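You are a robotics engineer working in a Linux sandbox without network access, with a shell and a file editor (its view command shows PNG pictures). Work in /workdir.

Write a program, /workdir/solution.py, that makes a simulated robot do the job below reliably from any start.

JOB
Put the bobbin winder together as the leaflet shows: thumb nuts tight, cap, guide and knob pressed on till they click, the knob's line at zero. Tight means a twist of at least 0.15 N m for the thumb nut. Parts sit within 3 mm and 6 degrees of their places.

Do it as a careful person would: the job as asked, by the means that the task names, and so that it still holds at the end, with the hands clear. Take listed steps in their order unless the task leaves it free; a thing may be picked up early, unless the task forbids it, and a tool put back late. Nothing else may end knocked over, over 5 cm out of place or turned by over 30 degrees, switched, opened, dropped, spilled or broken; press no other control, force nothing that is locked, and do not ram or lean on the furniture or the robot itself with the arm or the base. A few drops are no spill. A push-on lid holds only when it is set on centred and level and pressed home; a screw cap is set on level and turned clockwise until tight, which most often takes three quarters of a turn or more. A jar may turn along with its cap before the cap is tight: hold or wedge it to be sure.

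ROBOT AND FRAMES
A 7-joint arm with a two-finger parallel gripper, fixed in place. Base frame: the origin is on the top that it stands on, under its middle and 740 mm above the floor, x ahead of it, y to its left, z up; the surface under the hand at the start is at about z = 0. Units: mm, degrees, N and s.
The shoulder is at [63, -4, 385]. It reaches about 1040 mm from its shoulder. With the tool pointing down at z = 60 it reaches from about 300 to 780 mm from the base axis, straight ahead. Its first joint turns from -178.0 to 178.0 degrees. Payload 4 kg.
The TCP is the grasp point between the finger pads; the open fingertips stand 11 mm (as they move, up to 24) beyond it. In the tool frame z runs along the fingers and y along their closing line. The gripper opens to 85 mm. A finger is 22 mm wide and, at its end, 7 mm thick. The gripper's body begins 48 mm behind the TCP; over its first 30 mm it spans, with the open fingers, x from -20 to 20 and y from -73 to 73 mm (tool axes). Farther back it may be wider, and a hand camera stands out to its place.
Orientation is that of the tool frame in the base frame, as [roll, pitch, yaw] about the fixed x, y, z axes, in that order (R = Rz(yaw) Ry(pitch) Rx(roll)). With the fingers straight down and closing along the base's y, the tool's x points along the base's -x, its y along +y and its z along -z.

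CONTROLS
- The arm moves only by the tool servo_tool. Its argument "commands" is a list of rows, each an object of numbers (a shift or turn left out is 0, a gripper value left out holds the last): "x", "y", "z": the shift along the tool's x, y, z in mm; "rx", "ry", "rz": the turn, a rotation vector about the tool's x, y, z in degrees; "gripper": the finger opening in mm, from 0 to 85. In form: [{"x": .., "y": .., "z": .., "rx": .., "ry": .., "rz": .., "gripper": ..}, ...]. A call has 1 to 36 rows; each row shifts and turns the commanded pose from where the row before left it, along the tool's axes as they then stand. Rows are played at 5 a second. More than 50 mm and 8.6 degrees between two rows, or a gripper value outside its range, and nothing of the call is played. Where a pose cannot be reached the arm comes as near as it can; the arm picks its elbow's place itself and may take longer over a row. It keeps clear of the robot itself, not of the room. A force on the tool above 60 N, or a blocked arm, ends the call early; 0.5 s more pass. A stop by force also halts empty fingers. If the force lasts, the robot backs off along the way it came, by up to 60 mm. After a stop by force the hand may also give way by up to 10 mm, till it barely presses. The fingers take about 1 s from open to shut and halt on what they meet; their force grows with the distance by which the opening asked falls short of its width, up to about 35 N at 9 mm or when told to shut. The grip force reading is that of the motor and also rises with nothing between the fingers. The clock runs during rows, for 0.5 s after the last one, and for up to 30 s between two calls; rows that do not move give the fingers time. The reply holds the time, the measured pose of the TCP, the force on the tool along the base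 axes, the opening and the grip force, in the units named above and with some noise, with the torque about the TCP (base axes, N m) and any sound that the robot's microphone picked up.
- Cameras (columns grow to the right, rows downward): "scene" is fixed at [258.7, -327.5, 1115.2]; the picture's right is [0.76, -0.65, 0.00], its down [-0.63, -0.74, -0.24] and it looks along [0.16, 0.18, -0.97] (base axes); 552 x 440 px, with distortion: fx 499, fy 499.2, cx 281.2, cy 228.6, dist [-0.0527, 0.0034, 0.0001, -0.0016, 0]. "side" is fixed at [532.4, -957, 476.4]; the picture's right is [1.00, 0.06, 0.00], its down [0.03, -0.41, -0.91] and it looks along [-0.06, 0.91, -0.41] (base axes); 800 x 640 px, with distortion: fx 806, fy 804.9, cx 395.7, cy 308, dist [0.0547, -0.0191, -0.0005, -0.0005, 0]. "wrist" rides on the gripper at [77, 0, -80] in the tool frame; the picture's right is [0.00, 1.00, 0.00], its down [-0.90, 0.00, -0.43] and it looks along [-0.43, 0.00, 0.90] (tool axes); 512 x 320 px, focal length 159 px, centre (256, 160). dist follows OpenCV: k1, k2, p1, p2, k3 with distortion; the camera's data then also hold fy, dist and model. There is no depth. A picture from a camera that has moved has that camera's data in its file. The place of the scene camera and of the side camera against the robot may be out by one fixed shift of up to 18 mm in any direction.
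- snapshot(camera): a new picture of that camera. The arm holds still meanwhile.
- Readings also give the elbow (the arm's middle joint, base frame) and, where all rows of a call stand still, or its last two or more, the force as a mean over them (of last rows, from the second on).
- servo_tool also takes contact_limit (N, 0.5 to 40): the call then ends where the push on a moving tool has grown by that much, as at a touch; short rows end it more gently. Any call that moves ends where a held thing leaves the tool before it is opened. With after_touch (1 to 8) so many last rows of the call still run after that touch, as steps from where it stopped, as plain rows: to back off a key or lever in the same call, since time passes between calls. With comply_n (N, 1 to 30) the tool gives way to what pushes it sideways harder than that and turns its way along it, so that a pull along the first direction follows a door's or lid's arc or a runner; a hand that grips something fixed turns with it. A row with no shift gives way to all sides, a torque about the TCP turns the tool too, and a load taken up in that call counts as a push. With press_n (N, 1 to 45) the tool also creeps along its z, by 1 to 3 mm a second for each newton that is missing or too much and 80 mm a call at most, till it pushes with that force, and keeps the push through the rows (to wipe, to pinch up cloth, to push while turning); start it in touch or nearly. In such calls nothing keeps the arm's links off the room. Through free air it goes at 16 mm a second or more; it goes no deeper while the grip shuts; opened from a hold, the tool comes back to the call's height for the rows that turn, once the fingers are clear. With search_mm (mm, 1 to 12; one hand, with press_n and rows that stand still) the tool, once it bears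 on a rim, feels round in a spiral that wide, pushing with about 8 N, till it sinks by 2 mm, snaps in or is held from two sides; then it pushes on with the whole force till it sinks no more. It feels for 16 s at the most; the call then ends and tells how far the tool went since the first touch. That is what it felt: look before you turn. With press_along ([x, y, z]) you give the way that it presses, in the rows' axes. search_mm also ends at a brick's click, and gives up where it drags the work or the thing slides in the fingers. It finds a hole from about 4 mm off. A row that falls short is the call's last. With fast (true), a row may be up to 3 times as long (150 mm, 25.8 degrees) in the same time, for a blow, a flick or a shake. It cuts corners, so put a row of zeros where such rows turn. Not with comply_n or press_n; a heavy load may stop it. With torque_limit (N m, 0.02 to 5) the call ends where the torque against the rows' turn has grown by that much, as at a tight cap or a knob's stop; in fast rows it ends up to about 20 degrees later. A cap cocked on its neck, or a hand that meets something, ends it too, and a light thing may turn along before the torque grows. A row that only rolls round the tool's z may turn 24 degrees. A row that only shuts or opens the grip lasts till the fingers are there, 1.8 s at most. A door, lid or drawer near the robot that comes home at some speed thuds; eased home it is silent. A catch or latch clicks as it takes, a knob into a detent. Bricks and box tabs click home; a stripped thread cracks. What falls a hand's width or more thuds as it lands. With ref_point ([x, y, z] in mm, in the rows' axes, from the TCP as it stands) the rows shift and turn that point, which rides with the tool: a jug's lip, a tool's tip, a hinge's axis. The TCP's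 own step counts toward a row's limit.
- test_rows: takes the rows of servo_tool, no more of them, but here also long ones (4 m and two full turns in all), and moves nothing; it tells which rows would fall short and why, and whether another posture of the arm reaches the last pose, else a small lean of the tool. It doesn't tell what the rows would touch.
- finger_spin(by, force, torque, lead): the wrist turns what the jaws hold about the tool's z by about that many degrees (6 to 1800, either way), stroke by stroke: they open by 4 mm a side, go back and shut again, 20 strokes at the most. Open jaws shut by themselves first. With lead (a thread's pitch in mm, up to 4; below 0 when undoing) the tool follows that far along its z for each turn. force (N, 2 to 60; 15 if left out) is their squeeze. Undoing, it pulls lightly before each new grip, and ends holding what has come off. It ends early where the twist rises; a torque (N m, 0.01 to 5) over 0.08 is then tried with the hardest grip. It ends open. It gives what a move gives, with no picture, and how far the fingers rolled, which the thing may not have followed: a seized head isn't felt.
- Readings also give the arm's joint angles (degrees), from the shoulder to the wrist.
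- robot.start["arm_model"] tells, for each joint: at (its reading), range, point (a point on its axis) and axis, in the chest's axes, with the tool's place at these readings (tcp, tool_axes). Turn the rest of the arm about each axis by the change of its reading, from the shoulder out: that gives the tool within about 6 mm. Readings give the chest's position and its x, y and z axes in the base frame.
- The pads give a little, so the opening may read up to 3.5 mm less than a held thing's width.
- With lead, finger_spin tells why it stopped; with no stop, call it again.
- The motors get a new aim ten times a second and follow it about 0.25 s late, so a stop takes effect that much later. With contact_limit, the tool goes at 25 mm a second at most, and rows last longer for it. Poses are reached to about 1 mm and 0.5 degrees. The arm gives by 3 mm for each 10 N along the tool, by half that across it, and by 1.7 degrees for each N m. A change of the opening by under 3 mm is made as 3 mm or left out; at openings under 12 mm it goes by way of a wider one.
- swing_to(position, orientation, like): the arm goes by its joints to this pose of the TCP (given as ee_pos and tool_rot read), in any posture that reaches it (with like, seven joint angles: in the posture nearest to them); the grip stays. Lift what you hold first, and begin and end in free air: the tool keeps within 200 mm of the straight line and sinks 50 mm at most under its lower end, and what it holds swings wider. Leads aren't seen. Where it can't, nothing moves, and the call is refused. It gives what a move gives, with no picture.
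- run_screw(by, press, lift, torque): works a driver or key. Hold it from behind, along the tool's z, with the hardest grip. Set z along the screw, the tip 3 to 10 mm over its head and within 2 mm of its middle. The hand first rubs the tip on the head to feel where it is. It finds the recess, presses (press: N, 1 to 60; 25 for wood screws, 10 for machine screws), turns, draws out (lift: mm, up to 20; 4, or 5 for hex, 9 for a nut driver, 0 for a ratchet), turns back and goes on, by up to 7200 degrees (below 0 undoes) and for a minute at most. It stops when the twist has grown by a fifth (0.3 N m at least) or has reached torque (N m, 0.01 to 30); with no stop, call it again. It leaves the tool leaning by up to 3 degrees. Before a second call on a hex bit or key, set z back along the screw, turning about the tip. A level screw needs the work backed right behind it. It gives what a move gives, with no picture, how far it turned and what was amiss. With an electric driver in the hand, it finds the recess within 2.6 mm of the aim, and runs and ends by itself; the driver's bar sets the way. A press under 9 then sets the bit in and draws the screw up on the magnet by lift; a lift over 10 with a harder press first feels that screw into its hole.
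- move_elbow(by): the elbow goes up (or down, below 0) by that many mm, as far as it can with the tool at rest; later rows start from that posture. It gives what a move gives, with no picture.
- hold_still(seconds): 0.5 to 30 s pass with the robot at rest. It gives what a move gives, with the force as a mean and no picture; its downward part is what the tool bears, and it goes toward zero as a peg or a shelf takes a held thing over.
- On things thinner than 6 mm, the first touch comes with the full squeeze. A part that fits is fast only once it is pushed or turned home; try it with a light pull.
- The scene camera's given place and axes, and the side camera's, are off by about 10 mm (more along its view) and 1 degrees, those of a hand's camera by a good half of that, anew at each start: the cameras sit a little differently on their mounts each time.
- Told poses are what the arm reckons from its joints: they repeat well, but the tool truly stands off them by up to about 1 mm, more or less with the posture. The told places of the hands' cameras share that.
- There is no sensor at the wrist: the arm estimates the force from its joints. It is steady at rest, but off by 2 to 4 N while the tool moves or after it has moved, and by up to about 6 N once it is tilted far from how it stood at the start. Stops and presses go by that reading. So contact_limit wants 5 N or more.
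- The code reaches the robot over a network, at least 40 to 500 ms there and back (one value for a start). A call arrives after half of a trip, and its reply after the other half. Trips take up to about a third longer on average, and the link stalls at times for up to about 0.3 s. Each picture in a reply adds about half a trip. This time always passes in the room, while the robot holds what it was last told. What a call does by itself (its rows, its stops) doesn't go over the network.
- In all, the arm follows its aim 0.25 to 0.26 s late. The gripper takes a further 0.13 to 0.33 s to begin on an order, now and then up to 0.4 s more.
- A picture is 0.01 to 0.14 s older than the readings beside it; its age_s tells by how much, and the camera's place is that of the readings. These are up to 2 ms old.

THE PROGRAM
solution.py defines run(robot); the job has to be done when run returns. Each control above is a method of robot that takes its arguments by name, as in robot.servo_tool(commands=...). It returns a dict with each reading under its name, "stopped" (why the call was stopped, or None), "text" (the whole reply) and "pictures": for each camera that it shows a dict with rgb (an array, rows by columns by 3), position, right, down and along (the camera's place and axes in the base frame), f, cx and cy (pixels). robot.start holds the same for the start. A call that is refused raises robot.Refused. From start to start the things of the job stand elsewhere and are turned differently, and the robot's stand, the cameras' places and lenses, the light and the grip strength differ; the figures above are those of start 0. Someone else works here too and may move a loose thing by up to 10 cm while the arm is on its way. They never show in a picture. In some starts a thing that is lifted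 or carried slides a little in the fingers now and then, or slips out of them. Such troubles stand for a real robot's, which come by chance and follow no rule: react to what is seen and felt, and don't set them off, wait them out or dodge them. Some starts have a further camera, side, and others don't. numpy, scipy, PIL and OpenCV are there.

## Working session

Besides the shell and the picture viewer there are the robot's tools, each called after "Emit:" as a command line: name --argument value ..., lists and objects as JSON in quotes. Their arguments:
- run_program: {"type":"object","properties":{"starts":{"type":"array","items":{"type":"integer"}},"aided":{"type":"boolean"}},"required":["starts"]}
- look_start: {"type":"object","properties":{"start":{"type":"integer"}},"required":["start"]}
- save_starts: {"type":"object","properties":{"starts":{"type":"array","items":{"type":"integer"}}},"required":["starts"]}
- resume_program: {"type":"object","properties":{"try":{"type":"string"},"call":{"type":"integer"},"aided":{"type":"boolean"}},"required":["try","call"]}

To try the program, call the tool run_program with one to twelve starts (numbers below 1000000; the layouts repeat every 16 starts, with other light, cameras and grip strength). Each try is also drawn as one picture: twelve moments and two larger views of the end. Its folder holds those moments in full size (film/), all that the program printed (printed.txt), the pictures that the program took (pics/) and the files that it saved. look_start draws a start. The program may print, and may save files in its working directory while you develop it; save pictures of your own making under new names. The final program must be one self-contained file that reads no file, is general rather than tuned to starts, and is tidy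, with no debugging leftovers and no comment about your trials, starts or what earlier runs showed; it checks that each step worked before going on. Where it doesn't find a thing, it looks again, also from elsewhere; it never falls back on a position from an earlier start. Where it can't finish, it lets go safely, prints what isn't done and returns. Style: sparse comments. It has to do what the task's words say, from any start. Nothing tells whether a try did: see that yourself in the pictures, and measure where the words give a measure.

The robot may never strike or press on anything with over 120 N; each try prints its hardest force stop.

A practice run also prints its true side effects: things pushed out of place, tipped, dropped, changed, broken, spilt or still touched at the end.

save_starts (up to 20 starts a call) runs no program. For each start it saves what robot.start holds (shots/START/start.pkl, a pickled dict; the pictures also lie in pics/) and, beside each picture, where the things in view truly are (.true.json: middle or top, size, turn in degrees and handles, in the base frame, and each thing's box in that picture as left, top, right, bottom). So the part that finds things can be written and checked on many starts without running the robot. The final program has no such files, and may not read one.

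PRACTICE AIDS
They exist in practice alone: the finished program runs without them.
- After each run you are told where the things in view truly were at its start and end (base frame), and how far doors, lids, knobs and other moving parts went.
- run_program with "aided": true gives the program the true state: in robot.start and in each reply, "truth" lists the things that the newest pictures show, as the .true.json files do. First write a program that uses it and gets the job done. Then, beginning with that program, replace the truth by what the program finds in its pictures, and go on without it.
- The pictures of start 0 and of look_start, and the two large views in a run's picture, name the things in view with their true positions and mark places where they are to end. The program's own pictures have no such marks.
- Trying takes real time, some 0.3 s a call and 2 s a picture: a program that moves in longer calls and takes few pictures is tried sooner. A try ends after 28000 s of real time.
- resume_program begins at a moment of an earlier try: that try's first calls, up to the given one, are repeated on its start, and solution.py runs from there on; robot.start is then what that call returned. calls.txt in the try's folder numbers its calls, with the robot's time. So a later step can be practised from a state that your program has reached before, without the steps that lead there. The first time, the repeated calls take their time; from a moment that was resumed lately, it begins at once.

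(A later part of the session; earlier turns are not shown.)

```bash
cd /workdir && cat src/d_vision.py src/e_finding.py
```

```text
# ---------------------------------------------------------------- pictures

def camera_pose(picture):
    axes = np.stack([picture['right'], picture['down'], picture['along']], 1)
    return frame(picture['position'], Rotation.from_matrix(axes).as_matrix())


def sample(image, pixels, border=cv2.BORDER_REPLICATE):
    flat = pixels.reshape(-1, 2).astype(np.float32)
    width = 1024
    grid = np.resize(flat, (len(flat) // width + 1, width, 2))
    values = cv2.remap(image, grid, None, cv2.INTER_LINEAR, borderMode=border)
    return values.reshape(-1, *image.shape[2:])[:len(flat)].reshape(pixels.shape[:-1] + image.shape[2:])


def tint_of(rgb):
    """Red and blue against green, which light and shade leave nearly alone."""
    logs = np.log(cv2.GaussianBlur(np.asarray(rgb)[..., :3].astype(np.float32), (0, 0), 0.8) + 8)
    return np.stack([logs[..., 0] - logs[..., 1], logs[..., 2] - logs[..., 1]], -1)


class View:
    """A picture from the hand's camera; tints are taken against that of the bench."""

    def __init__(self, picture, camera, mount, tool, gap, wood):
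        self.told = tool @ camera
        self.pose = self.told @ mount
        self.tool, self.gap = tool, gap
        self.focal, self.centre = picture['f'], np.array([picture['cx'], picture['cy']]) - 0.5
        self.rgb = np.asarray(picture['rgb'])[..., :3].astype(np.float32)
        self.size = np.array(self.rgb.shape[1::-1])
        self.smooth = cv2.GaussianBlur(self.rgb, (0, 0), 0.5)
        self.tint, self.light = tint_of(self.rgb) - np.float32(wood), self.smooth.mean(-1)
        deeper, across = self.tint @ np.float32([0.45, -0.89]), self.tint @ np.float32([0.89, 0.45])
        self.wood = np.hypot(np.where(deeper > 0, deeper / 0.19, deeper / 0.11), across / 0.095) < 1
        self.colours = {}
        self.hand = Shape([piece for bounds in hand_boxes(gap)[:10] for piece in box(*bounds)])
        self.covered = cv2.dilate(self.mask([(self.hand, tool)]), np.ones((5, 5))) > 0

    def mask(self, things):
        image = np.zeros(self.light.shape, np.uint8)
        for shape, pose in things:
            for piece in shape.pieces:
                corners = self.project(apply(pose, np.vstack([piece.low, piece.high])))
                cv2.fillConvexPoly(image, cv2.convexHull((corners * 8).round().astype(np.int32)), 1, shift=3)
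        return image

    def coloured(self, name):
        if not self.colours:
            red, blue, wood = self.tint[..., 0], self.tint[..., 1], self.wood.astype(np.float32)
            usual = np.median(self.light[self.wood]) if self.wood.any() else self.light.mean()
            near, weight = (cv2.blur(image, (41, 41)) for image in (self.light * wood, wood))
            light = self.light * (weight + 0.01) / (near + 0.01 * usual)
            plain = (blue > 0.13) & (blue < 0.45) & (red > -0.3) & (red < 0.1)
            self.colours = {'red': (red > 0.27) & (blue > -0.12), 'green': (red < -0.27) & (blue < 0.33),
                            'blue': (blue > 0.45) & (red < -0.12), 'purple': (blue > 0.42) & (red > -0.08),
                            'yellow': (blue < -0.27) | ((light > 1.3) & (blue < 0.1) & ~self.wood),
                            'black': plain & (light < 0.62), 'grey': plain & (light > 0.45),
                            'white': plain & (light > 0.85), 'plain': plain, 'glare': self.light > 232}
        return self.colours[name]

    def share(self, mask, points):
        return sample(mask.astype(np.float32), self.project(points)).mean()

    def moved(self, tool):
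        """The same camera with the hand elsewhere, to tell what it would show."""
        view = copy.copy(self)
        view.pose, view.tool = tool @ inv(self.tool) @ self.pose, tool
        return view

    def cutout(self):
        """The same view with no edges but those of the bare bench."""
        view = copy.copy(self)
        view.smooth = cv2.GaussianBlur(self.wood.astype(np.float32), (0, 0), 1)[..., None] * np.float32([60, 60])
        return view

    @property
    def eye(self):
        return self.pose[:3, 3]

    def project(self, points):
        local = (points - self.eye) @ self.pose[:3, :3]
        return local[..., :2] / np.maximum(local[..., 2:], 1.0) * self.focal + self.centre

    def on_level(self, pixels, z):
        """Where the rays through these pixels meet the level z."""
        flat = (np.asarray(pixels, float) - self.centre) / self.focal
        rays = np.concatenate([flat, np.ones_like(flat[..., :1])], -1) @ self.pose[:3, :3].T
        return self.eye + rays * (z - self.eye[2]) / np.minimum(rays[..., 2:], -1e-3)

    def grain(self, point):
        """The size of a pixel at this point."""
        return max((point - self.eye) @ self.pose[:3, 2], 1.0) / self.focal

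    def shows(self, points, others=(), border=3, shrink=-1.5):
        pixels = self.project(points)
        seen = ((pixels > border) & (pixels < self.size - 1 - border)).all(-1)
        columns, rows = pixels[seen].round().astype(int).T
        hand = [(self.hand, self.tool)] if self.covered[rows, columns].any() else []
        for shape, pose in [*hand, *others]:
            back, index = inv(pose), np.nonzero(seen)[0]
            if len(index):
                seen[index] = ~shape.hides(apply(back, self.eye), apply(back, points[index]), shrink)
        return seen


class Outline:
    """The visible edges of a shape in one view."""

    def __init__(self, view, shape, pose, others=(), step=1.5):
        self.view = view
        eye = apply(inv(pose), view.eye)
        points, tangents, outer = shape.contour(eye, step * view.grain(apply(pose, shape.middle)))
        clear = ~shape.hides(eye, points, 0.12)
        points, tangents, outer = points[clear], tangents[clear], outer[clear]
        seen = view.shows(apply(pose, points), others)
        self.share = seen.mean() if len(seen) else 0.0
        self.points, self.outer = points[seen], outer[seen]
        run = self.pixels(pose, tangents[seen] * 0.1) - self.pixels(pose)
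        self.normals = run[:, ::-1] * [1, -1] / np.maximum(norm(run, axis=1), 1e-9)[:, None]

    def pixels(self, pose, offset=0.0):
        return self.view.project(apply(pose, self.points + offset))

    def gradient(self, pixels, normals, half):
        """The slope of the picture across these points, and its brightness there."""
        a, b = (sample(self.view.smooth, pixels + s * normals) for s in (half, -half))
        return norm(a - b, axis=-1) / (2 * half), norm(a + b, axis=-1) / 2 + 40

    def strength(self, poses, half):
        """For each pose, how well edges in the picture back each point up, summed."""
        points = np.einsum('kij,nj->kni', poses[:, :3, :3], self.points) + poses[:, None, :3, 3]
        value = np.divide(*self.gradient(self.view.project(points), self.normals, half))
        return (value / (value + 0.054 / half)).sum(1)

    def find(self, pose, reach):
        """The nearest strong edge across each point: its pixel and a weight, 0 where there is none."""
        offsets = np.arange(-reach - 0.5, reach + 0.51, 0.25)
        base = self.pixels(pose)
        normals = self.normals[:, None]
        value, brightness = self.gradient(base[:, None] + offsets[:, None] * normals, normals, 0.6)
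        middle, contrast = value[:, 2:-2], (value / brightness)[:, 2:-2]
        peaks = (middle >= value[:, 1:-3]) & (middle >= value[:, 3:-1]) & (contrast > 0.025)
        liked = peaks * contrast * np.exp(-(offsets[2:-2] / reach) ** 2)
        rows, best = np.arange(len(base)), liked.argmax(1) + 2
        left, top, right = (value[rows, best + k] for k in (-2, 0, 2))
        fine = np.clip(0.25 * (right - left) / np.maximum(2 * top - left - right, 1e-6), -0.3, 0.3)
        found = (peaks * contrast)[rows, best - 2]
        return base + (offsets[best] + fine)[:, None] * self.normals, found / (found + 0.06)

    def misses(self, pose, targets):
        return ((self.pixels(pose) - targets) * self.normals).sum(1)


def agreement(weights, misses):
    """The share of the edges that were found where they should be."""
    return np.mean(np.minimum(weights / 0.5, 1) * np.exp(-(misses / 0.7) ** 2)) if len(weights) else 0.0


def outer_agreement(view, shape, pose):
    line = Outline(view, shape, pose)
    if not line.outer.any():
        return 0.0
    targets, weights = line.find(pose, 1)
    return agreement(weights[line.outer], line.misses(pose, targets)[line.outer])


def outlines(views, shape, pose, others=(), step=1.5):
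    found = [Outline(view, shape, pose, others, step) for view in views]
    return [outline for outline in found if len(outline.points) >= 4]


def best_shift(views, shape, pose, shifts, others=(), step=2.5, half=0.9):
    """The shift that lays the shape's edges best on those of the pictures, and its score."""
    lines = outlines(views, shape, pose, others, step)
    if not lines:
        return pose, 0.0
    poses = np.repeat(pose[None], len(shifts), 0)
    poses[:, :3, 3] += shifts
    score = sum(line.strength(poses, half) for line in lines) / sum(len(line.points) for line in lines)
    return poses[score.argmax()], score.max()


def level_grid(reach, step):
    ticks = np.arange(-(reach // step), reach // step + 1) * step
    return np.array([(x, y, 0) for x in ticks for y in ticks if np.hypot(x, y) <= reach + 1e-6])


def refine(views, shape, pose, slack, others=(), reaches=(2.5, 1.5, 1, 1), axes=np.eye(3), step=1.5,
           pivot=(0, 0, 0)):
    """Fits the pose to the pictures' edges; slack is the leeway of its six freedoms along axes.

    Returns the pose and its agreement with the edges.
    """
    basis = np.kron(np.eye(2), axes) * np.asarray(slack, float)
    start, back = pose @ frame(pivot), inv(frame(pivot))
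    state, quality, lines = np.zeros(6), 0.0, []
    for number, reach in enumerate(reaches):
        if number < 2:
            lines = outlines(views, shape, pose, others, step)
        if not lines:
            break
        targets, weights = zip(*(line.find(pose, reach) for line in lines))
        weight = np.concatenate(weights)

        def misses(values):
            moved = nudged(start, basis @ values) @ back
            return np.concatenate([line.misses(moved, t) for line, t in zip(lines, targets)])

        miss = misses(state)
        slope = np.stack([(misses(state + d) - miss) / 0.01 if s else 0 * miss
                          for d, s in zip(np.eye(6) * 0.01, slack)], 1)
        change = np.zeros(6)
        for _ in range(4):
            w = 2 * weight / (1 + ((miss + slope @ change) / (0.35 * reach)) ** 2)
            change = -np.linalg.solve(slope.T @ (w[:, None] * slope) + np.eye(6), slope.T @ (w * miss) + state)
        state = state + change
        pose = nudged(start, basis @ state) @ back
        quality = agreement(weight, miss + slope @ change)
    return pose, quality


def track(views, shape, pose, others, least):
    """Fits a big thing that stands on the bench, seeking ever wider if it has moved; None if that fails."""
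    middle = frame(shape.middle)
    grain = views[0].grain(apply(pose, shape.middle))
    for reach, spacing, swing in ((0, 1, 0), (16, 2, 3), (120, 5, 30)):
        guesses = [best_shift(views, shape, pose @ middle @ frame(yaw=yaw) @ inv(middle), level_grid(reach, spacing),
                              others, 2 + spacing, max(0.6 * spacing / grain, 0.9)) for yaw in range(-swing, swing + 1, 3)]
        found = max(guesses, key=lambda guess: guess[1])[0]
        if reach:
            found = refine(views, shape, found, (4, 4, 0, 0, 0, 2), others, (4, 3, 2), step=3, pivot=shape.middle)[0]
        found, quality = refine(views, shape, found, (1.5, 1.5, 0.6, 0, 0, 0.5), others, step=2, pivot=shape.middle)
        print('   track', len(shape.pieces), reach, round(quality, 2), (found - pose)[:3, 3].round(1), turn_of(inv(pose) @ found)[2].round(2))  #DBG
        if quality > least:
            return found
    return None
# ---------------------------------------------------------------- finding things

def wood_tint(tint):
    """The commonest tint that could be the bench's."""
    edges = [np.arange(0.1, 0.42, 0.01), np.arange(-0.58, -0.22, 0.01)]
    counts = np.histogram2d(tint[..., 0].ravel(), tint[..., 1].ravel(), edges)[0]
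    counts = cv2.GaussianBlur(counts, (0, 0), 1.5, borderType=cv2.BORDER_CONSTANT)
    peaks = np.argwhere((counts == cv2.dilate(counts, np.ones((7, 7)))) & (counts > 0.25 * counts.max()))
    tints = peaks * 0.01 + [0.105, -0.575]
    return tints[np.argmin(tints[:, 1] - 0.5 * tints[:, 0])]


def wood_seen(view):
    """Points on the rim of the bench top as far as this view shows it."""
    mask = cv2.erode((view.wood & ~view.covered).astype(np.uint8), np.ones((3, 3)))
    rims = [c[:, 0] for c in cv2.findContours(mask, cv2.RETR_EXTERNAL, cv2.CHAIN_APPROX_NONE)[0]
            if cv2.contourArea(c) > 1500]
    points = view.on_level(np.vstack(rims + [np.zeros((0, 2))]), 0)
    return points[norm(points - view.eye, axis=1) < 3 * view.eye[2], :2]


def hull(points):
    return cv2.convexHull(np.asarray(points, np.float32))[:, 0].astype(float)


def sides_of(polygon):
    """Outward normals and offsets of a convex polygon."""
    run = np.roll(polygon, -1, 0) - polygon
    normals = run[:, ::-1] * [1, -1] / norm(run, axis=1)[:, None]
    return normals, (normals * polygon).sum(1)


def inside(polygon, points):
    """How deep the points lie inside a convex polygon."""
    normals, offsets = sides_of(polygon)
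    return (offsets - points[..., :2] @ normals.T).min(-1)


class Plan:
    """What the views say about a level grid over the bench."""

    def __init__(self, views, bench, cell):
        self.views, self.cell, self.corner = views, cell, bench.min(0) - 60
        xs, ys = (np.arange(a, b + 60, cell) for a, b in zip(self.corner, bench.max(0)))
        self.points = np.stack([*np.meshgrid(xs, ys), np.zeros((len(ys), len(xs)))], -1)

    def share(self, test, z):
        """In what share of the views each cell at this height passes the test."""
        hits = seen = 0
        for view in self.views:
            layers = (np.dstack([test(view), np.ones_like(view.wood)]) & ~view.covered[..., None]).astype(np.float32)
            values = sample(layers, view.project(self.points + z * UP), cv2.BORDER_CONSTANT)
            hits, seen = hits + values[..., 0], seen + values[..., 1]
        return hits / (seen + 0.05)

    def match(self, layers, span, yaws, count=1):
        """The best poses for a pattern; layers are maps with the zones of the pattern that they should fill."""
        ticks = np.arange(-(span // self.cell), span // self.cell + 1) * self.cell
        x, y = np.meshgrid(ticks, ticks)
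        found = []
        for yaw in yaws:
            c, s = np.cos(np.radians(yaw)), np.sin(np.radians(yaw))
            score = 1
            for values, zone in layers:
                kernel = zone(c * x + s * y, c * y - s * x).astype(np.float32)
                score = score * cv2.filter2D(values.astype(np.float32), -1, kernel / kernel.sum(),
                                             borderType=cv2.BORDER_CONSTANT)
            best = np.unravel_index(score.argmax(), score.shape)
            found.append((score[best], frame(self.points[best], yaw=yaw)))
        return sorted(found, key=lambda entry: -entry[0])[:count]


def is_pale(view):
    return (norm(view.tint - [-0.14, 0.22], axis=-1) < 0.17) & (view.light > 45) & ~view.wood


def find_housing(views, bench):
    plan = Plan(views, bench, 5)
    bare = np.minimum(plan.share(lambda view: view.wood, 30) * 2, 1)
    body = plan.share(lambda view: is_pale(view) | view.coloured('green'), 45)

    def beyond(x, y):
        return np.maximum(abs(x) - 130, abs(y) - 70)

    score, pose = plan.match([(body, lambda x, y: beyond(x, y) < 0),
                              (bare, lambda x, y: abs(beyond(x, y) - 15) < 12)], 190, range(0, 180, 3))[0]
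    green = cv2.GaussianBlur(plan.share(lambda view: view.coloured('green'), 65), (0, 0), 3)

    def greenness(option):
        spots = apply(option, [[*SOCKET, 0], [100, 26, 0]])[:, :2]
        return sample(green, (spots - plan.corner) / plan.cell).sum()

    return max((pose, pose @ frame(yaw=180)), key=greenness) if score > 0.3 else None


def find_leaflet(views, bench, housing):
    plan = Plan(views, bench, 8)
    bare = np.minimum(plan.share(lambda view: view.wood, 0) * 2, 1)
    bare[norm((plan.points - housing[:3, 3])[..., :2], axis=-1) < 110] = 1
    low, high = (plan.share(is_pale, z) for z in (30, 170))
    foot = (1 - bare) * (inside(bench, plan.points) > 60)
    score, pose = plan.match([(foot, lambda x, y: (abs(x) < 205) & (abs(y - 14) < 14)),
                              (bare, lambda x, y: ((abs(x) < 245) & (abs(y + 14) < 14))
                               | ((abs(abs(x) - 232) < 14) & (abs(y) < 30))),
                              (low, lambda x, y: (abs(x) < 205) & (abs(y - 30 * LEAFLET_SLOPE) < 8)),
                              (high, lambda x, y: (abs(x) < 205) & (abs(y - 170 * LEAFLET_SLOPE) < 8))],
                             260, range(0, 360, 3))[0]
    return refit_leaflet(views, pose) if score > 0.1 else None


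def refit_leaflet(views, pose):
    views = [view.cutout() for view in views]
    pose = best_shift(views, LEAFLET, pose, level_grid(30, 4), step=6, half=2)[0]
    return refine(views, LEAFLET, pose, (8, 8, 0, 0, 0, 3), reaches=(6, 4, 3, 2), step=5)[0]


def calibrate(views, housing, mount):
    """Where the camera truly sits on the hand, from views of the housing taken with different turns."""
    for reach in (24, 4):
        shifts = np.vstack([level_grid(reach, reach / 7) + z * UP for z in np.linspace(-0.6, 0.6, 5) * reach])
        sightings = []
        for view in views:
            pose = best_shift([view], HOUSING, housing, shifts, half=max(reach / 6 / view.grain(housing[:3, 3]), 0.9))[0]
            pose, quality = refine([view], HOUSING, pose, (5, 5, 8, 0.6, 0.6, 2), reaches=(4, 3, 2, 1.5, 1, 1))
            if quality > 0.4 and Outline(view, HOUSING, pose).share > 0.55:
                sightings.append((view.told, inv(view.pose) @ pose, view.grain(pose[:3, 3])))
        if len(sightings) < 3:
            return None

        def misses(values):
            back = inv(nudged(housing, values[6:]) @ frame(DECK * UP))
            offs = [back @ told @ nudged(np.eye(4), values[:6]) @ seen @ frame(DECK * UP) for told, seen, _ in sightings]
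            pose = nudged(housing, values[6:])
            return np.concatenate([np.r_[off[:3, 3] / [0.25, 0.25, 0.4], turn_of(off) / [0.15, 0.15, 0.1]] / grain
                                   for off, (_, _, grain) in zip(offs, sightings)]
                                  + [values[:6] / [10, 10, 10, 0.7, 0.7, 0.7], [pose[2, 3] / 0.4], pose[2, :2] / 0.002])

        values = least_squares(misses, np.r_[mount[:3, 3], turn_of(mount), np.zeros(6)], loss='soft_l1').x
        mount, housing = nudged(np.eye(4), values[:6]), nudged(housing, values[6:])
        for view in views:
            view.pose = view.told @ mount
    return mount, frame(housing[:3, 3], yaw=heading(housing[:, 0]))


def find_rack(views, bench, others):
    plan = Plan(views, bench, 4)

    def over(name):
        return lambda x, y: np.hypot(abs(x + 140 - np.mean(PEGS[name])) - 60, y) < 11

    board = plan.share(lambda view: view.tint[..., 0] > 0.06, 12)
    score, pose = plan.match([(plan.share(lambda view: view.coloured('red'), 26), over('washer')),
                              (plan.share(lambda view: view.coloured('grey'), 26), over('disc')),
                              (board, lambda x, y: (abs(x + 25) < 135) & (abs(abs(y) - 23) < 7))],
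                             165, range(0, 360, 3))[0]
    if score < 0.02:
        return None
    return refine(views, FULL_RACK, pose @ frame([-140, 0, 0]), (4, 4, 0, 0, 0, 2), others, (2.5, 2, 1.5, 1), step=2.5)[0]


def grown(mask, pixels):
    return cv2.dilate(mask, cv2.getStructuringElement(cv2.MORPH_ELLIPSE, (2 * pixels + 1,) * 2)) > 0


def blobs(view, known, bench):
    """Colours, middles and sizes of the patches on the bench that no known thing explains."""
    free = ~grown(view.mask(known), 2) & ~view.covered
    for colour in ('purple', 'red', 'green', 'blue', 'yellow', 'plain'):
        mask = (view.coloured(colour) & free).astype(np.uint8)
        mask = cv2.morphologyEx(cv2.morphologyEx(mask, cv2.MORPH_CLOSE, np.ones((2, 2))), cv2.MORPH_OPEN, np.ones((3, 3)))
        free &= ~grown(mask, 2)
        _, _, stats, middles = cv2.connectedComponentsWithStats(mask)
        for (*corner, width, height, area), middle in zip(stats[1:], middles[1:]):
            point = view.on_level(middle, 8)
            area = area * view.grain(point) ** 2 * (view.pose[:3, 2] @ (point - view.eye)) / norm(point - view.eye)
            whole = min(corner) > 0 and (np.add(corner, [width, height]) < view.size).all()
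            if whole and inside(bench, point) > 8 and norm(point - view.eye) < 2.2 * view.eye[2] and 60 < area < 7000:
                yield colour, middle, area


def best_views(views, points, others, count=3):
    """The closest views that show most of the points."""
    chosen = []
    for view in sorted(views, key=lambda view: norm(points[0] - view.eye)):
        if len(chosen) == count or chosen and norm(points[0] - view.eye) > 1.5 * norm(points[0] - chosen[0].eye):
            break
        if view.shows(points, others, shrink=0).mean() > 0.7:
            chosen.append(view)
    return chosen


def colour_match(view, kind, pose):
    """From 0 to 1: whether the part's colour fills its outline and ends there."""
    family, core = view.coloured('plain' if kind.colour in PLAIN else kind.colour), apply(pose, kind.core)
    if core[:, 2].min() > DECK - 8:
        return min(1.0, 0.15 + view.share(family | view.coloured('glare'), core) / 0.6)
    body = view.mask([(kind.shape, pose)])
    rim = grown(body, 3) & ~grown(body, 1) & ~view.covered
    fill = view.share(view.coloured(kind.colour) | view.coloured('glare'), core)
    spill = family[rim].mean() if rim.any() else 1.0
    return min(1.0, 0.15 + fill / 0.6) * (1 - spill) ** 2


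def judge(views, kind, pose, others, slack=(2, 2, 0.5, 0, 0, 8)):
    """Fits a resting part to the views; returns a score from 0 to 1 and the pose."""
    round_and_upright = not kind.period and abs(pose[2, 2]) > 0.99
    slack = (*slack[:5], 0 if round_and_upright else slack[5])
    pose, quality = refine(views, kind.shape, pose, slack, others, (2, 1.5, 1, 1), pivot=kind.centre)
    return quality * np.mean([colour_match(view, kind, pose) for view in views]), pose


def guesses_near(views, kind, stance, spot, reach, others=()):
    """For each turn of a part that rests so near the spot, its likeliest pose and a rough score."""
    period = (180 if kind.flips else 360) if stance == 'lying' else kind.period
    shifts = level_grid(reach, max(0.9 * views[0].grain(spot), 1.2))
    poses = [kind.resting(turn([0, 0, yaw]) @ kind.stances[stance], spot)
             for yaw in np.arange(0, max(period, 1), 8 if kind.shape.radius > 50 else 15)]
    return [best_shift(views, kind.shape, pose, shifts, others) for pose in poses]


def best_of(guesses, count, views, kind, others):
    fits = [judge(views, kind, pose, others) for pose, _ in sorted(guesses, key=lambda guess: -guess[1])[:count]]
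    return max(fits, key=lambda fit: fit[0], default=(0.0, None))


def identify(view, views, kinds, colour, pixel, area, others):
    """The kinds that a patch could be, each with its best score and pose."""
    views = best_views(views, view.on_level(pixel, 10) + np.vstack([level_grid(10, 10), 15 * UP]), others) or [view]
    options = {}
    for kind in kinds:
        if kind.colour != colour and not (colour == 'plain' and kind.colour in PLAIN):
            continue
        for stance, rotation in kind.stances.items():
            spot = view.on_level(pixel, apply(kind.resting(rotation), kind.centre)[2]) * [1, 1, 0]
            if fits_patch(view, kind, kind.resting(rotation, spot), area):
                guesses = guesses_near(views[:2], kind, stance, spot, 7)
                score, pose = best_of(guesses, 3 if stance == kind.usual else 1, views, kind, others)
                score *= 1 if stance == kind.usual else 0.85
                if score > options.get(kind, (0.1,))[0]:
                    options[kind] = score, pose
    return options


def seek(views, kind, spots, reach, others):
    """The best score and pose for a part that rests in any stance near one of the spots, clear of other things."""
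    taken = cKDTree(np.vstack([apply(pose, shape.skin()) for shape, pose in others]))
    fits = []
    for stance in kind.stances:
        guesses = [guess for spot in spots for guess in guesses_near(views, kind, stance, spot, reach, others)]
        free = [guess for guess in guesses if not crowded(taken, kind, guess[0])]
        fits.append(best_of(free, 3 + len(spots) // 4, views, kind, others))
    print('   seek', kind.name, {s: (round(f[0], 2), f[1] is not None and apply(f[1], kind.centre).round()) for s, f in zip(kind.stances, fits)})  #DBG
    return max(fits, key=lambda fit: fit[0])


def crowded(taken, kind, pose):
    """Whether points of other things lie within the part."""
    near = taken.data[taken.query_ball_point(apply(pose, kind.shape.middle), kind.shape.radius)]
    local = apply(inv(pose), near.reshape(-1, 3))
    return any((local @ piece.normals.T < piece.offsets - 1.2).all(1).any() for piece in kind.shape.pieces)


def fits_patch(view, kind, pose, area):
    """Whether the part, so placed, is about the size and the shade of the patch."""
    core = apply(pose, kind.core)
    ray = core.mean(0) - view.eye
    size = cv2.contourArea(cv2.convexHull(view.project(core).astype(np.float32))) / 0.75 ** 2
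    size *= view.grain(core.mean(0)) ** 2 * (view.pose[:3, 2] @ ray) / norm(ray)
    return 0.25 < area / size < (9 if kind.name == 'bobbin' else 3)
```

```bash
cd /workdir && cat src/f_arm.py src/g_bench.py
```

```text
# ---------------------------------------------------------------- the arm

class Arm:
    """Kinematics from the robot's own model, for many postures at once."""

    def __init__(self, start):
        model = start['arm_model']
        chest = frame(start['chest position'], np.array(start['chest axes']).T)
        self.rest, self.limits = np.array(model['at'], float), np.array(model['range'], float)
        self.points = apply(chest, model['point'])
        axes = np.array(model['axis']) @ chest[:3, :3].T
        self.axes = axes / norm(axes, axis=1)[:, None]
        self.tool = chest @ frame(model['tcp'], Rotation.from_matrix(np.array(model['tool_axes']).T).as_matrix())
        self.skew = np.cross(np.eye(3), self.axes[:, None])
        self.foot = self.points[0] * [1, 1, 0]

    def forward(self, joints):
        """Tool poses, and the points and axes of the joints."""
        angles = np.radians(joints - self.rest)[..., None, None]
        turns = np.eye(3) + np.sin(angles) * self.skew + (1 - np.cos(angles)) * (self.skew @ self.skew)
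        rotation, shift = np.tile(np.eye(3), (len(joints), 1, 1)), np.zeros((len(joints), 3))
        points, axes = [], []
        for number, (point, axis) in enumerate(zip(self.points, self.axes)):
            points.append(rotation @ point + shift)
            axes.append(rotation @ axis)
            rotation = rotation @ turns[:, number]
            shift = points[-1] - rotation @ point
        poses = np.tile(np.eye(4), (len(joints), 1, 1))
        poses[:, :3, :3], poses[:, :3, 3] = rotation, shift
        return poses @ self.tool, np.stack(points, 1), np.stack(axes, 1)

    def solve(self, poses, seeds, rounds=25):
        """Joints that reach the poses with the seeds' upper-arm twist, and how far inside their range."""
        joints, free = np.array(seeds, float), [0, 1, 3, 4, 5, 6]
        todo = np.arange(len(joints))
        for _ in range(rounds):
            now, points, axes = self.forward(joints[todo])
            twist = Rotation.from_matrix(poses[todo, :3, :3] @ now[:, :3, :3].transpose(0, 2, 1)).as_rotvec()
            error = np.hstack([(poses[todo, :3, 3] - now[:, :3, 3]) / 300, twist])
            slope = np.concatenate([np.cross(axes, now[:, None, :3, 3] - points) / 300, axes], 2)[:, free]
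            step = np.linalg.solve(slope @ slope.transpose(0, 2, 1) + 3e-4 * np.eye(6), slope @ error[..., None])[..., 0]
            step *= np.minimum(1, 0.6 / (abs(step).max(1, keepdims=True) + 1e-9))
            joints[np.ix_(todo, free)] += np.degrees(step)
            todo = todo[abs(error).max(1) > 3e-3]
            if not len(todo):
                break
        joints = wrap(joints)
        spare = self.spare(joints).min(1)
        spare[todo] = -np.inf
        return joints, spare

    def spare(self, joints):
        return np.minimum(joints - self.limits[:, 0], self.limits[:, 1] - joints)

    def postures(self, poses):
        """For each pose its easiest posture and a cost, which is infinite out of reach."""
        poses, twists = np.array(poses), np.array([0, 30, -30, 60, -60])
        wrists = poses[:, :3, 3] - 310 * poses[:, :3, 2] - self.foot
        bearing = np.degrees(np.arctan2(wrists[:, 1], wrists[:, 0]))
        seeds = np.tile([0.0, 45, 0, 95, 0, 40, 0], (len(poses), len(twists), 1))
        seeds[..., 0], seeds[..., 2] = bearing[:, None] + 0.6 * twists, twists
        seeds, goals = seeds.reshape(-1, 7), np.repeat(poses, len(twists), 0)
        off = self.forward(seeds)[0][:, :3, :3].transpose(0, 2, 1) @ goals[:, :3, :3]
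        roll = np.degrees(np.arctan2(off[:, 1, 0] - off[:, 0, 1], off[:, 0, 0] + off[:, 1, 1]))
        seeds[:, 6] = roll * np.sign(self.axes[6] @ self.tool[:3, 2])
        joints, spare = self.solve(goals, seeds)
        flipped = wrap(joints * [1, 1, 1, 1, 1, -1, 1] + [0, 0, 0, 0, 180, 0, 180])
        joints = np.stack([joints, flipped], 1)
        room = self.spare(joints)
        cost = ((np.maximum(0, 1 - room / [25, 15, 25, 12, 35, 15, 40]) ** 2 * [3, 3, 3, 2, 3, 3, 3]).sum(-1)
                + np.maximum(0, 1 - abs(joints[..., 5]) / 25) + np.maximum(0, 1 - joints[..., 3] / 40) * 3
                + (abs(joints[..., 2]) / 70) ** 2 + (abs(joints[..., 4]) / 130) ** 2)
        usable = (room > [3, 3, 3, 1, 8, 3, 8]).all(-1) & np.isfinite(spare)[:, None] & (joints[..., 3] > 15)
        cost = np.where(usable, cost, np.inf).reshape(len(poses), -1)
        best, rows = cost.argmin(1), np.arange(len(poses))
        return joints.reshape(len(poses), -1, 7)[rows, best], cost[rows, best]


def box_distances(points, boxes, most=45):
    """How far each box is from the nearest point, up to most; points are given as three rows."""
    low, high = boxes[:, ::2].astype(np.float32), boxes[:, 1::2].astype(np.float32)
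    near = ((points > low.min(0)[:, None] - most) & (points < high.max(0)[:, None] + most)).all(0)
    squares = 0
    for row, a, b in zip(points[:, near], low.T[..., None], high.T[..., None]):
        squares = squares + (row - np.clip(row, a, b)) ** 2
    return np.sqrt(squares.min(1, initial=most ** 2))


class Space:
    """What the hand and the arm have to keep clear of: things, a floor, and a fence round the bench."""
    MARGINS = np.array([1.5] * 4 + [4] * 4 + [6, 6, 8, 8, 8, 10])

    def __init__(self, arm, things, fence, floor=0.0):
        self.arm, self.floor = arm, floor
        self.normals, self.offsets = sides_of(fence)
        points = np.vstack([apply(pose, shape.skin()) for shape, pose in things])
        self.points = np.ascontiguousarray(points.T, np.float32)
        self.tall = points[(points[:, 2] > 90) & (norm((points - arm.foot)[:, :2], axis=1) > 60)][::2]

    def seen_from(self, pose):
        back = inv(pose).astype(np.float32)
        return back[:3, :3] @ self.points + back[:3, 3:]

    def room(self, tool, gap, load=None):
        """Distance to spare round the hand; load is a held shape with its pose in the tool's frame."""
        boxes = hand_boxes(gap)
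        # The very tips are meant to come close to whatever bears a part.
        boxes[:4, 5] -= [6, 6, 3, 3]
        ways = np.vstack([-UP, np.c_[self.normals, np.zeros(len(self.normals))]])
        turned_ways = (ways @ tool[:3, :3])[:, None]
        extents = np.maximum(boxes[:, ::2] * turned_ways, boxes[:, 1::2] * turned_ways).sum(-1)
        planes = (np.r_[-self.floor, self.offsets - 10] - ways @ tool[:3, 3])[:, None] - extents
        room = (np.minimum(box_distances(self.seen_from(tool), boxes), planes.min(0)) - self.MARGINS).min()
        if load is not None:
            shape, pose = load
            bounds = np.stack([shape.corners.min(0), shape.corners.max(0)], 1).reshape(1, 6)
            lowest = apply(tool @ pose, shape.corners)[:, 2].min()
            room = min(room, box_distances(self.seen_from(tool @ pose), bounds)[0] - 2, lowest - 2)
        return room

    def arm_room(self, tool, joint_points):
        chain = [*joint_points[[1, 3, 5]], apply(tool, [0, 0, -190])]
        room = np.inf
        for a, b, radius in zip(chain, chain[1:], (60, 60, 55)):
            share = np.clip((self.tall - a) @ (b - a) / ((b - a) @ (b - a)), 0, 1)
            nearest = norm(self.tall - a - share[:, None] * (b - a), axis=1).min()
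            room = min(room, min(nearest, b[2], (self.offsets - self.normals @ b[:2]).min()) - radius)
        return room

    def room_along(self, poses, gap, least=0.0):
        room, way = np.inf, [poses[0]]
        for pose in poses[1:]:
            way += between(way[-1], pose, 16, 8)
        for tool in sorted(way, key=lambda tool: tool[2, 3]):
            room = min(room, self.room(tool, gap))
            if room < least:
                break
        return room

    def swing_is_free(self, route, gap, load, widest):
        """Whether the arm can go by its joints through these postures, with a berth between the ends."""
        joints = np.vstack([np.linspace(a, b, int((abs(b - a) * [4, 4, 3, 3, 2, 2, 1]).sum() / 8) + 2)
                            for a, b in zip(route, route[1:])])
        tools, points, _ = self.arm.forward(joints)
        gone = np.r_[0, np.cumsum(norm(np.diff(tools[:, :3, 3], axis=0), axis=1))]
        ends = [min(0, self.room(tools[i], gap, load)) for i in (0, -1)]
        berth = np.minimum(np.minimum(ends[0] + 0.3 * gone, ends[1] + 0.3 * (gone[-1] - gone)) - 3, widest)
        order = np.argsort(tools[:, 2, 3])
        return all(min(self.room(tools[i], gap, load), self.arm_room(tools[i], points[i])) >= berth[i] for i in order)


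def between(start, end, step, angle, least=1):
    """Poses on the straight way from start to end."""
    shift, twist = end[:3, 3] - start[:3, 3], turn_of(end[:3, :3] @ start[:3, :3].T)
    count = max(int(max(norm(shift) / step, norm(twist) / angle)) + 1, least)
    return [nudged(start, np.r_[shift, twist] * i / count) for i in range(1, count + 1)]


def rows_through(poses):
    steps = [inv(a) @ b for a, b in zip(poses, poses[1:])]
    return [dict(zip(('x', 'y', 'z', 'rx', 'ry', 'rz'), map(float, np.r_[s[:3, 3], turn_of(s)]))) for s in steps]


class Hand:
    """The robot's controls, with its latest readings."""

    def __init__(self, robot):
        self.robot, self.arm = robot, Arm(robot.start)
        self.holding, self.clicked = None, False
        self.note(robot.start)
        picture = robot.start['pictures']['wrist']
        self.aim, self.camera, self.mount = self.tool, inv(self.tool) @ camera_pose(picture), np.eye(4)
        self.wood = wood_tint(tint_of(picture['rgb']))
        self.view = View(picture, self.camera, self.mount, self.tool, self.gap, self.wood)

    def note(self, reply):
        self.reply = reply
        self.tool = frame(reply['ee_pos'], Rotation.from_euler('xyz', reply['tool_rot'], degrees=True).as_matrix())
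        self.joints, self.gap = np.array(reply['joint angles'], float), reply['finger_gap']
        self.clicked |= bool(re.search(r'heard:.*(snap|click)', reply['text']))

    def call(self, name, aim=None, **arguments):
        """Runs a control and returns why it stopped early, or None; aim is the pose that it asks for."""
        self.note(getattr(self.robot, name)(**arguments))
        trace(self, name, arguments)  #DBG
        stopped = self.reply['stopped']
        # The arm lands with some scatter, which is not to be carried into the next rows.
        near = aim is not None and not stopped and apart(aim, self.tool)[0] < 1.5
        self.aim = between(aim, self.tool, np.inf, np.inf, 2)[0] if near else self.tool
        if self.holding and ('left the tool' in str(stopped) or self.gap < 0.5 * self.holding):
            self.holding = None
            raise Lost('the part slipped out of the fingers')
        return stopped

    def wait(self, seconds=0.5):
        self.call('hold_still', self.aim, seconds=seconds)

    def look(self):
        self.wait()
        reply = self.robot.snapshot(camera='wrist')
        self.view = View(reply['pictures']['wrist'], self.camera, self.mount, self.tool, self.gap, self.wood)
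        keep(self, reply)  #DBG
        return self.view

    def footprint(self):
        """Points round the ground that the arm now covers."""
        joints = self.arm.forward(self.joints[None])[1][0]
        return np.vstack([circle(85, 0, point)[:, :2] for point in joints[[1, 3, 5]]]
                         + [circle(40, 0, apply(self.tool, point))[:, :2]
                            for point in itertools.product((-50, 90), (-65, 65), (0,))])

    def grip(self, opening):
        self.holding = None
        self.call('servo_tool', self.aim, commands=[{'gripper': float(opening)}])

    def glide(self, *poses, step=25.0, **limits):
        """Moves on straight lines through the poses; returns why it stopped early, or None."""
        path = [self.aim]
        for pose in poses:
            path += between(path[-1], pose, step, 6)
        for first in range(0, len(path) - 1, 36):
            leg = path[first:first + 37]
            stopped = self.call('servo_tool', leg[-1], commands=rows_through(leg), **limits)
            if stopped:
                return stopped
        return None

    def press_down(self, force, seconds, **search):
        self.call('servo_tool', commands=[{}] * int(5 * seconds), press_n=force,
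                  press_along=(-self.tool[2, :3]).tolist(), **search)

    def routes(self, goal):
        """Ways to a posture: direct, lifted at either end, or with the wrist turned on high; shortest first."""
        ends = np.array([self.joints, goal])
        lifted = []
        for joints, tool in zip(ends, self.arm.forward(ends)[0]):
            out = (tool[:3, 3] - self.arm.foot) * [1, 1, 0]
            inward = out * (420 / norm(out) - 1)
            poses = np.array([shifted(tool, rise * UP + pull * inward)
                              for rise, pull in ((70, 0), (150, 0), (150, 0.5), (250, 0.2), (250, 0.8), (380, 0.8))])
            found, spare = self.arm.solve(poses, np.tile(joints, (len(poses), 1)))
            found = found[(spare > 2) & (abs(found - joints).max(1) < 100) & (poses[:, 2, 3] < 560)]
            lifted.append([[]] + [[q] for q in found] + [[joints - [0, lean, 0, 0, 0, 0, 0]] for lean in (15, 30)])
        routes = [[ends[0], *a, *b, goal] for a in lifted[0] for b in lifted[1]]
        for bearing, a, b in itertools.product((0, 35, -35), lifted[0][1:3], lifted[1][1:3]):
            routes.append([ends[0], *a, *(np.r_[bearing, 0, 0, 85, wrist] for wrist in ends[:, 4:]), *b, goal])
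        return sorted(routes, key=lambda r: abs(np.diff(r, axis=0))[:, :6].max(1).sum() + 10 * len(r))

    def swing(self, pose, joints):
        angles = Rotation.from_matrix(pose[:3, :3]).as_euler('xyz', degrees=True)
        stopped = self.call('swing_to', pose, position=pose[:3, 3].tolist(), orientation=angles.tolist(),
                            like=joints.tolist())
        if stopped:
            raise Trouble(f'the arm was stopped on its way: {stopped}')

    def travel(self, pose, joints, space, load=None, berths=(28, 14, 5)):
        """Swings to the pose by a free route."""
        refusals = 0
        for berth, route in itertools.product(berths, self.routes(joints)):
            if not space.swing_is_free([self.joints, *route[1:]], self.gap, load, berth):
                continue
            try:
                for stop in route[1:]:
                    legs = int(abs(stop - self.joints)[:6].max() / 60) + 1
                    for leg in np.linspace(self.joints, stop, legs + 1)[1:]:
                        self.swing(pose if np.allclose(leg, joints) else self.arm.forward(leg[None])[0][0], leg)
                return
            except self.robot.Refused as error:
                print('   refused', error, self.joints, leg, joints)  #DBG
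                refusals += 1
                if refusals == 4:
                    break
        raise NoWay('no free way there')
# ---------------------------------------------------------------- what is where

class Part:
    """A loose thing, with a score and a pose for each kind that it could be.

    It stands on 'nothing' but a flat top, on the 'rack', or on its 'pin'.
    """

    def __init__(self, options, on='nothing'):
        self.options, self.on = options, on
        self.kind = max(options, key=lambda kind: options[kind][0])
        self.fast, self.misses, self.stirred = False, 0, False

    @property
    def score(self):
        return self.options[self.kind][0]

    @property
    def pose(self):
        return self.options[self.kind][1]

    @property
    def centre(self):
        return apply(self.pose, self.kind.centre)

    def put(self, pose, on):
        pose = self.kind.flipped(pose) if self.kind.flips and pose[2, 2] < -0.7 else pose
        self.options, self.on = {self.kind: (0.8, pose)}, on


class Bench:
    """The bench and the things on it, as last seen."""

    def __init__(self):
        self.outline = self.housing = self.leaflet = self.rack = None
        self.parts, self.mounted, self.steps, self.surveyed = [], [], list(STEPS), False

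    def widen(self, views):
        known = [] if self.outline is None else [self.outline]
        self.outline = hull(np.vstack(known + [wood_seen(view) for view in views]))

    def find_fixtures(self, views):
        self.housing = find_housing(views, self.outline)
        if self.housing is not None:
            self.leaflet = find_leaflet(views, self.outline, self.housing)
            self.rack = None
            self.rack = find_rack(views, self.outline, self.fixtures())
        if any(pose is None for pose in (self.housing, self.leaflet, self.rack)):
            return False
        self.parts = [Part({KINDS[name]: (0.8, self.rack @ frame([x, 0, 24]))}, 'rack') for name in PEGS for x in PEGS[name]]
        self.parts.append(Part({KINDS['mast']: (0.8, self.rack @ frame([0, 0, RACK_TOP + 1]))}, 'rack'))
        return True

    def refit_fixtures(self, views):
        self.leaflet = refit_leaflet(views, self.leaflet)
        near = sorted(views, key=lambda view: norm(view.eye - apply(self.rack, [115, 0, 0])))[:4]
        others = [(HOUSING, self.housing), (LEAFLET, self.leaflet)]
        rack = best_shift(near, FULL_RACK, self.rack, level_grid(14, 2), others, half=1.2)[0]
        self.move_rack(refine(near, FULL_RACK, rack, (3, 3, 0, 0, 0, 2), others, (3, 2, 1.5, 1), step=2.5)[0])

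    def move_rack(self, pose):
        for part in self.parts:
            if part.on == 'rack':
                part.put(pose @ inv(self.rack) @ part.pose, 'rack')
        self.rack = pose

    def track_rack(self, views):
        others = [(shape, pose) for shape, pose in self.things() if shape is not RACK]
        pose = track(views, RACK, self.rack, others, 0.35)
        if pose is not None:
            self.move_rack(shifted(pose, -pose[2, 3] * UP))

    def track_housing(self, views, held=()):
        others = [(shape, pose) for shape, pose in self.things() if shape is not HOUSING]
        pose = track(views, HOUSING, shifted(self.housing, -self.housing[2, 3] * UP), others + list(held), 0.55)
        if pose is None:
            raise Trouble('the housing is not where it was')
        self.housing = pose

    def fixtures(self):
        things = [(STAND, np.eye(4)), (HOUSING, self.housing), (LEAFLET, self.leaflet), (RACK, self.rack)]
        return ([(shape, pose) for shape, pose in things if pose is not None]
                + [(kind.shape, self.housing @ pose) for kind, pose in self.mounted])

    def things(self, without=None):
        return self.fixtures() + [(part.kind.shape, part.pose) for part in self.parts
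                                  if part is not without and part.on != 'hand']

    def free_spots(self, foot, near, without):
        """Clear places on the bench within easy reach, best first."""
        spots = level_grid(640, 30) + foot
        spots = spots[(norm(spots - foot, axis=1) > 300) & (inside(self.outline, spots) > 90)]
        taken = np.vstack([apply(pose, shape.skin()[::5])[:, :2] for shape, pose in self.things(without)])
        clear = cKDTree(taken).query(spots[:, :2])[0]
        merit = np.minimum(clear, 130) - 0.05 * norm(spots - near, axis=1) - 0.15 * abs(norm(spots - foot, axis=1) - 470)
        chosen = []
        for index in np.argsort(-merit):
            if clear[index] > 45 and all(norm(spots[index] - spot) > 70 for spot in chosen):
                chosen.append(spots[index])
        return chosen

    def scan(self, views):
        """Brings the loose parts up to date with these views."""
        for part in [part for part in self.parts if part.on == 'nothing']:
            core = apply(part.pose, part.kind.core)
            seen = [view for view in views if view.shows(core, self.things(part), 6, 0).all()]
            view = min(seen, key=lambda view: norm(view.eye - part.centre), default=None)
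            if view and view.grain(part.centre) < 2.5 and view.share(view.wood, core) > 0.6:
                print('   gone', part.kind.name, part.centre.round())  #DBG
                self.parts.remove(part)
        wanted = [step.kind for step in self.steps]
        placed = [part.kind for part in self.parts if part.on != 'nothing']
        kinds = [kind for kind in KINDS.values() if wanted.count(kind) > placed.count(kind)]
        for view in views:
            sure = [part for part in self.parts if part.on != 'nothing' or part.score > 0.55 or part.kind.name == 'cone']
            known = self.fixtures() + [(part.kind.shape, part.pose) for part in sure]
            for colour, pixel, area in blobs(view, known, self.outline):
                options = identify(view, views, kinds, colour, pixel, area, known)
                if options:
                    self.admit(Part(options))

    def admit(self, part):
        """Adds a part, or pools it with those already known at its place."""
        rivals = [other for other in self.parts
                  if norm(other.centre - part.centre) < 0.4 * (other.kind.width + part.kind.width) + 4]
        options = {}
        for kind, (score, pose) in itertools.chain(*(one.options.items() for one in [*rivals, part])):
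            if score > options.get(kind, (0,))[0]:
                options[kind] = score, pose
        best = Part(options)
        if best.score > 0.3 and all(other.on == 'nothing' for other in rivals):
            kept = rivals[0] if rivals else part
            if not rivals: print('   new', best.kind.name, round(best.score, 2), best.centre.round(), lean_of(best.pose).round())  #DBG
            kept.options, kept.kind = options, best.kind
            kept.stirred |= self.surveyed and not rivals
            self.parts = [other for other in self.parts if other not in rivals] + [kept]

    def review(self, part, views):
        """Judges a part anew from closer views, and forgets it if it is not there."""
        if part.on == 'rack':
            self.track_rack(views)
        others = self.things(part)
        for kind, (_, pose) in list(part.options.items()):
            pose = best_shift(views, kind.shape, pose, level_grid(3 if kind.name == 'mast' else 6, 1), others)[0]
            part.options[kind] = judge(views, kind, pose, others, (2, 2, 0.5, 0, 0, 8))
        print('   review', {k.name: round(float(v[0]), 2) for k, v in part.options.items()}, part.centre.round(1))  #DBG
        # The mast mirrors what is round it; only the fingers can tell that it has left the rack.
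        if part.on == 'rack' and part.kind.name == 'mast' and part.misses < 2:
            part.put(part.pose, 'rack')
        if max(score for score, _ in part.options.values()) < 0.2:
            self.parts.remove(part)

    def settle(self, part, views):
        """Finds out how a part rests that has been dropped or moved."""
        floor = apply(part.pose, part.kind.shape.corners)[:, 2].min()
        level = min((0.0, RACK_TOP, DECK), key=lambda level: abs(level - floor))
        score, pose = seek(views, part.kind, [np.r_[part.centre[:2], level]], 10, self.things(part))
        part.options[part.kind], part.stirred = (score, part.pose if pose is None else pose), False
        if max(score for score, _ in part.options.values()) < 0.2:
            self.parts.remove(part)

    def comb(self, views, fixture, spots):
        """Seeks the missing parts on a fixture's top, where they do not stand out by their colour."""
        for kind in self.missing():
            score, pose = seek(views, kind, apply(fixture, spots), 25, self.things())
            if score > 0.5:
                self.parts.append(Part({kind: (score, pose)}))
                self.parts[-1].stirred = True

    def missing(self):
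        return {step.kind for step, part in zip(self.steps, self.share_out()) if part is None}

    def on_pin(self, part, views):
        """The score and the pose of the next step's part, if it stands anywhere on its pin."""
        step, others = self.steps[0], self.things(part)
        kind, seat = step.kind, self.housing @ step.seat
        start, slack = seat @ frame(yaw=heading((inv(seat) @ part.pose)[:, 0])), (0.5, 0.5, 1.5, 0, 0, 4)
        shifts = np.arange(0, step.entry - step.height + 2, 0.5)[:, None] * UP
        home = judge(views, kind, start, others, slack)
        high = best_shift(views, kind.shape, start, shifts, others)[0]
        high = judge(views, kind, high, others, (0.7, 0.7, 1.5, 4, 4, 4))
        print('   on pin', round(home[0], 2), (inv(seat) @ home[1])[:3, 3].round(1), '|', round(high[0], 2), (inv(seat) @ high[1])[:3, 3].round(1), lean_of(high[1]).round(), part.fast, truth_of(JOB[0], kind, home[1]))  #DBG
        return high if high[0] > home[0] + 0.15 else home

    def share_out(self):
        """The part for each of the steps still to do, or None where there is none."""
        wanted = [step.kind for step in self.steps]
        scores = np.array([[part.options.get(kind, (0,))[0] for part in self.parts] + [0] for kind in wanted])
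        shares = [None] * len(wanted)
        for row, column in zip(*linear_sum_assignment(scores, maximize=True)):
            if scores[row, column] >= 0.2:
                shares[row] = self.parts[column]
                shares[row].kind = wanted[row]
        return shares

    def candidates(self):
        """The parts that suit the next step; one that is on its pin comes first."""
        parts = [part for part in self.share_out() if part and part.kind is self.steps[0].kind]
        return sorted(parts, key=lambda part: (part.on != 'pin', part.misses))

    def mount(self, part):
        step = self.steps.pop(0)
        self.parts.remove(part)
        self.mounted.append((part.kind, frame(step.seat[:3, 3], yaw=heading((inv(self.housing) @ part.pose)[:, 0]))))
```

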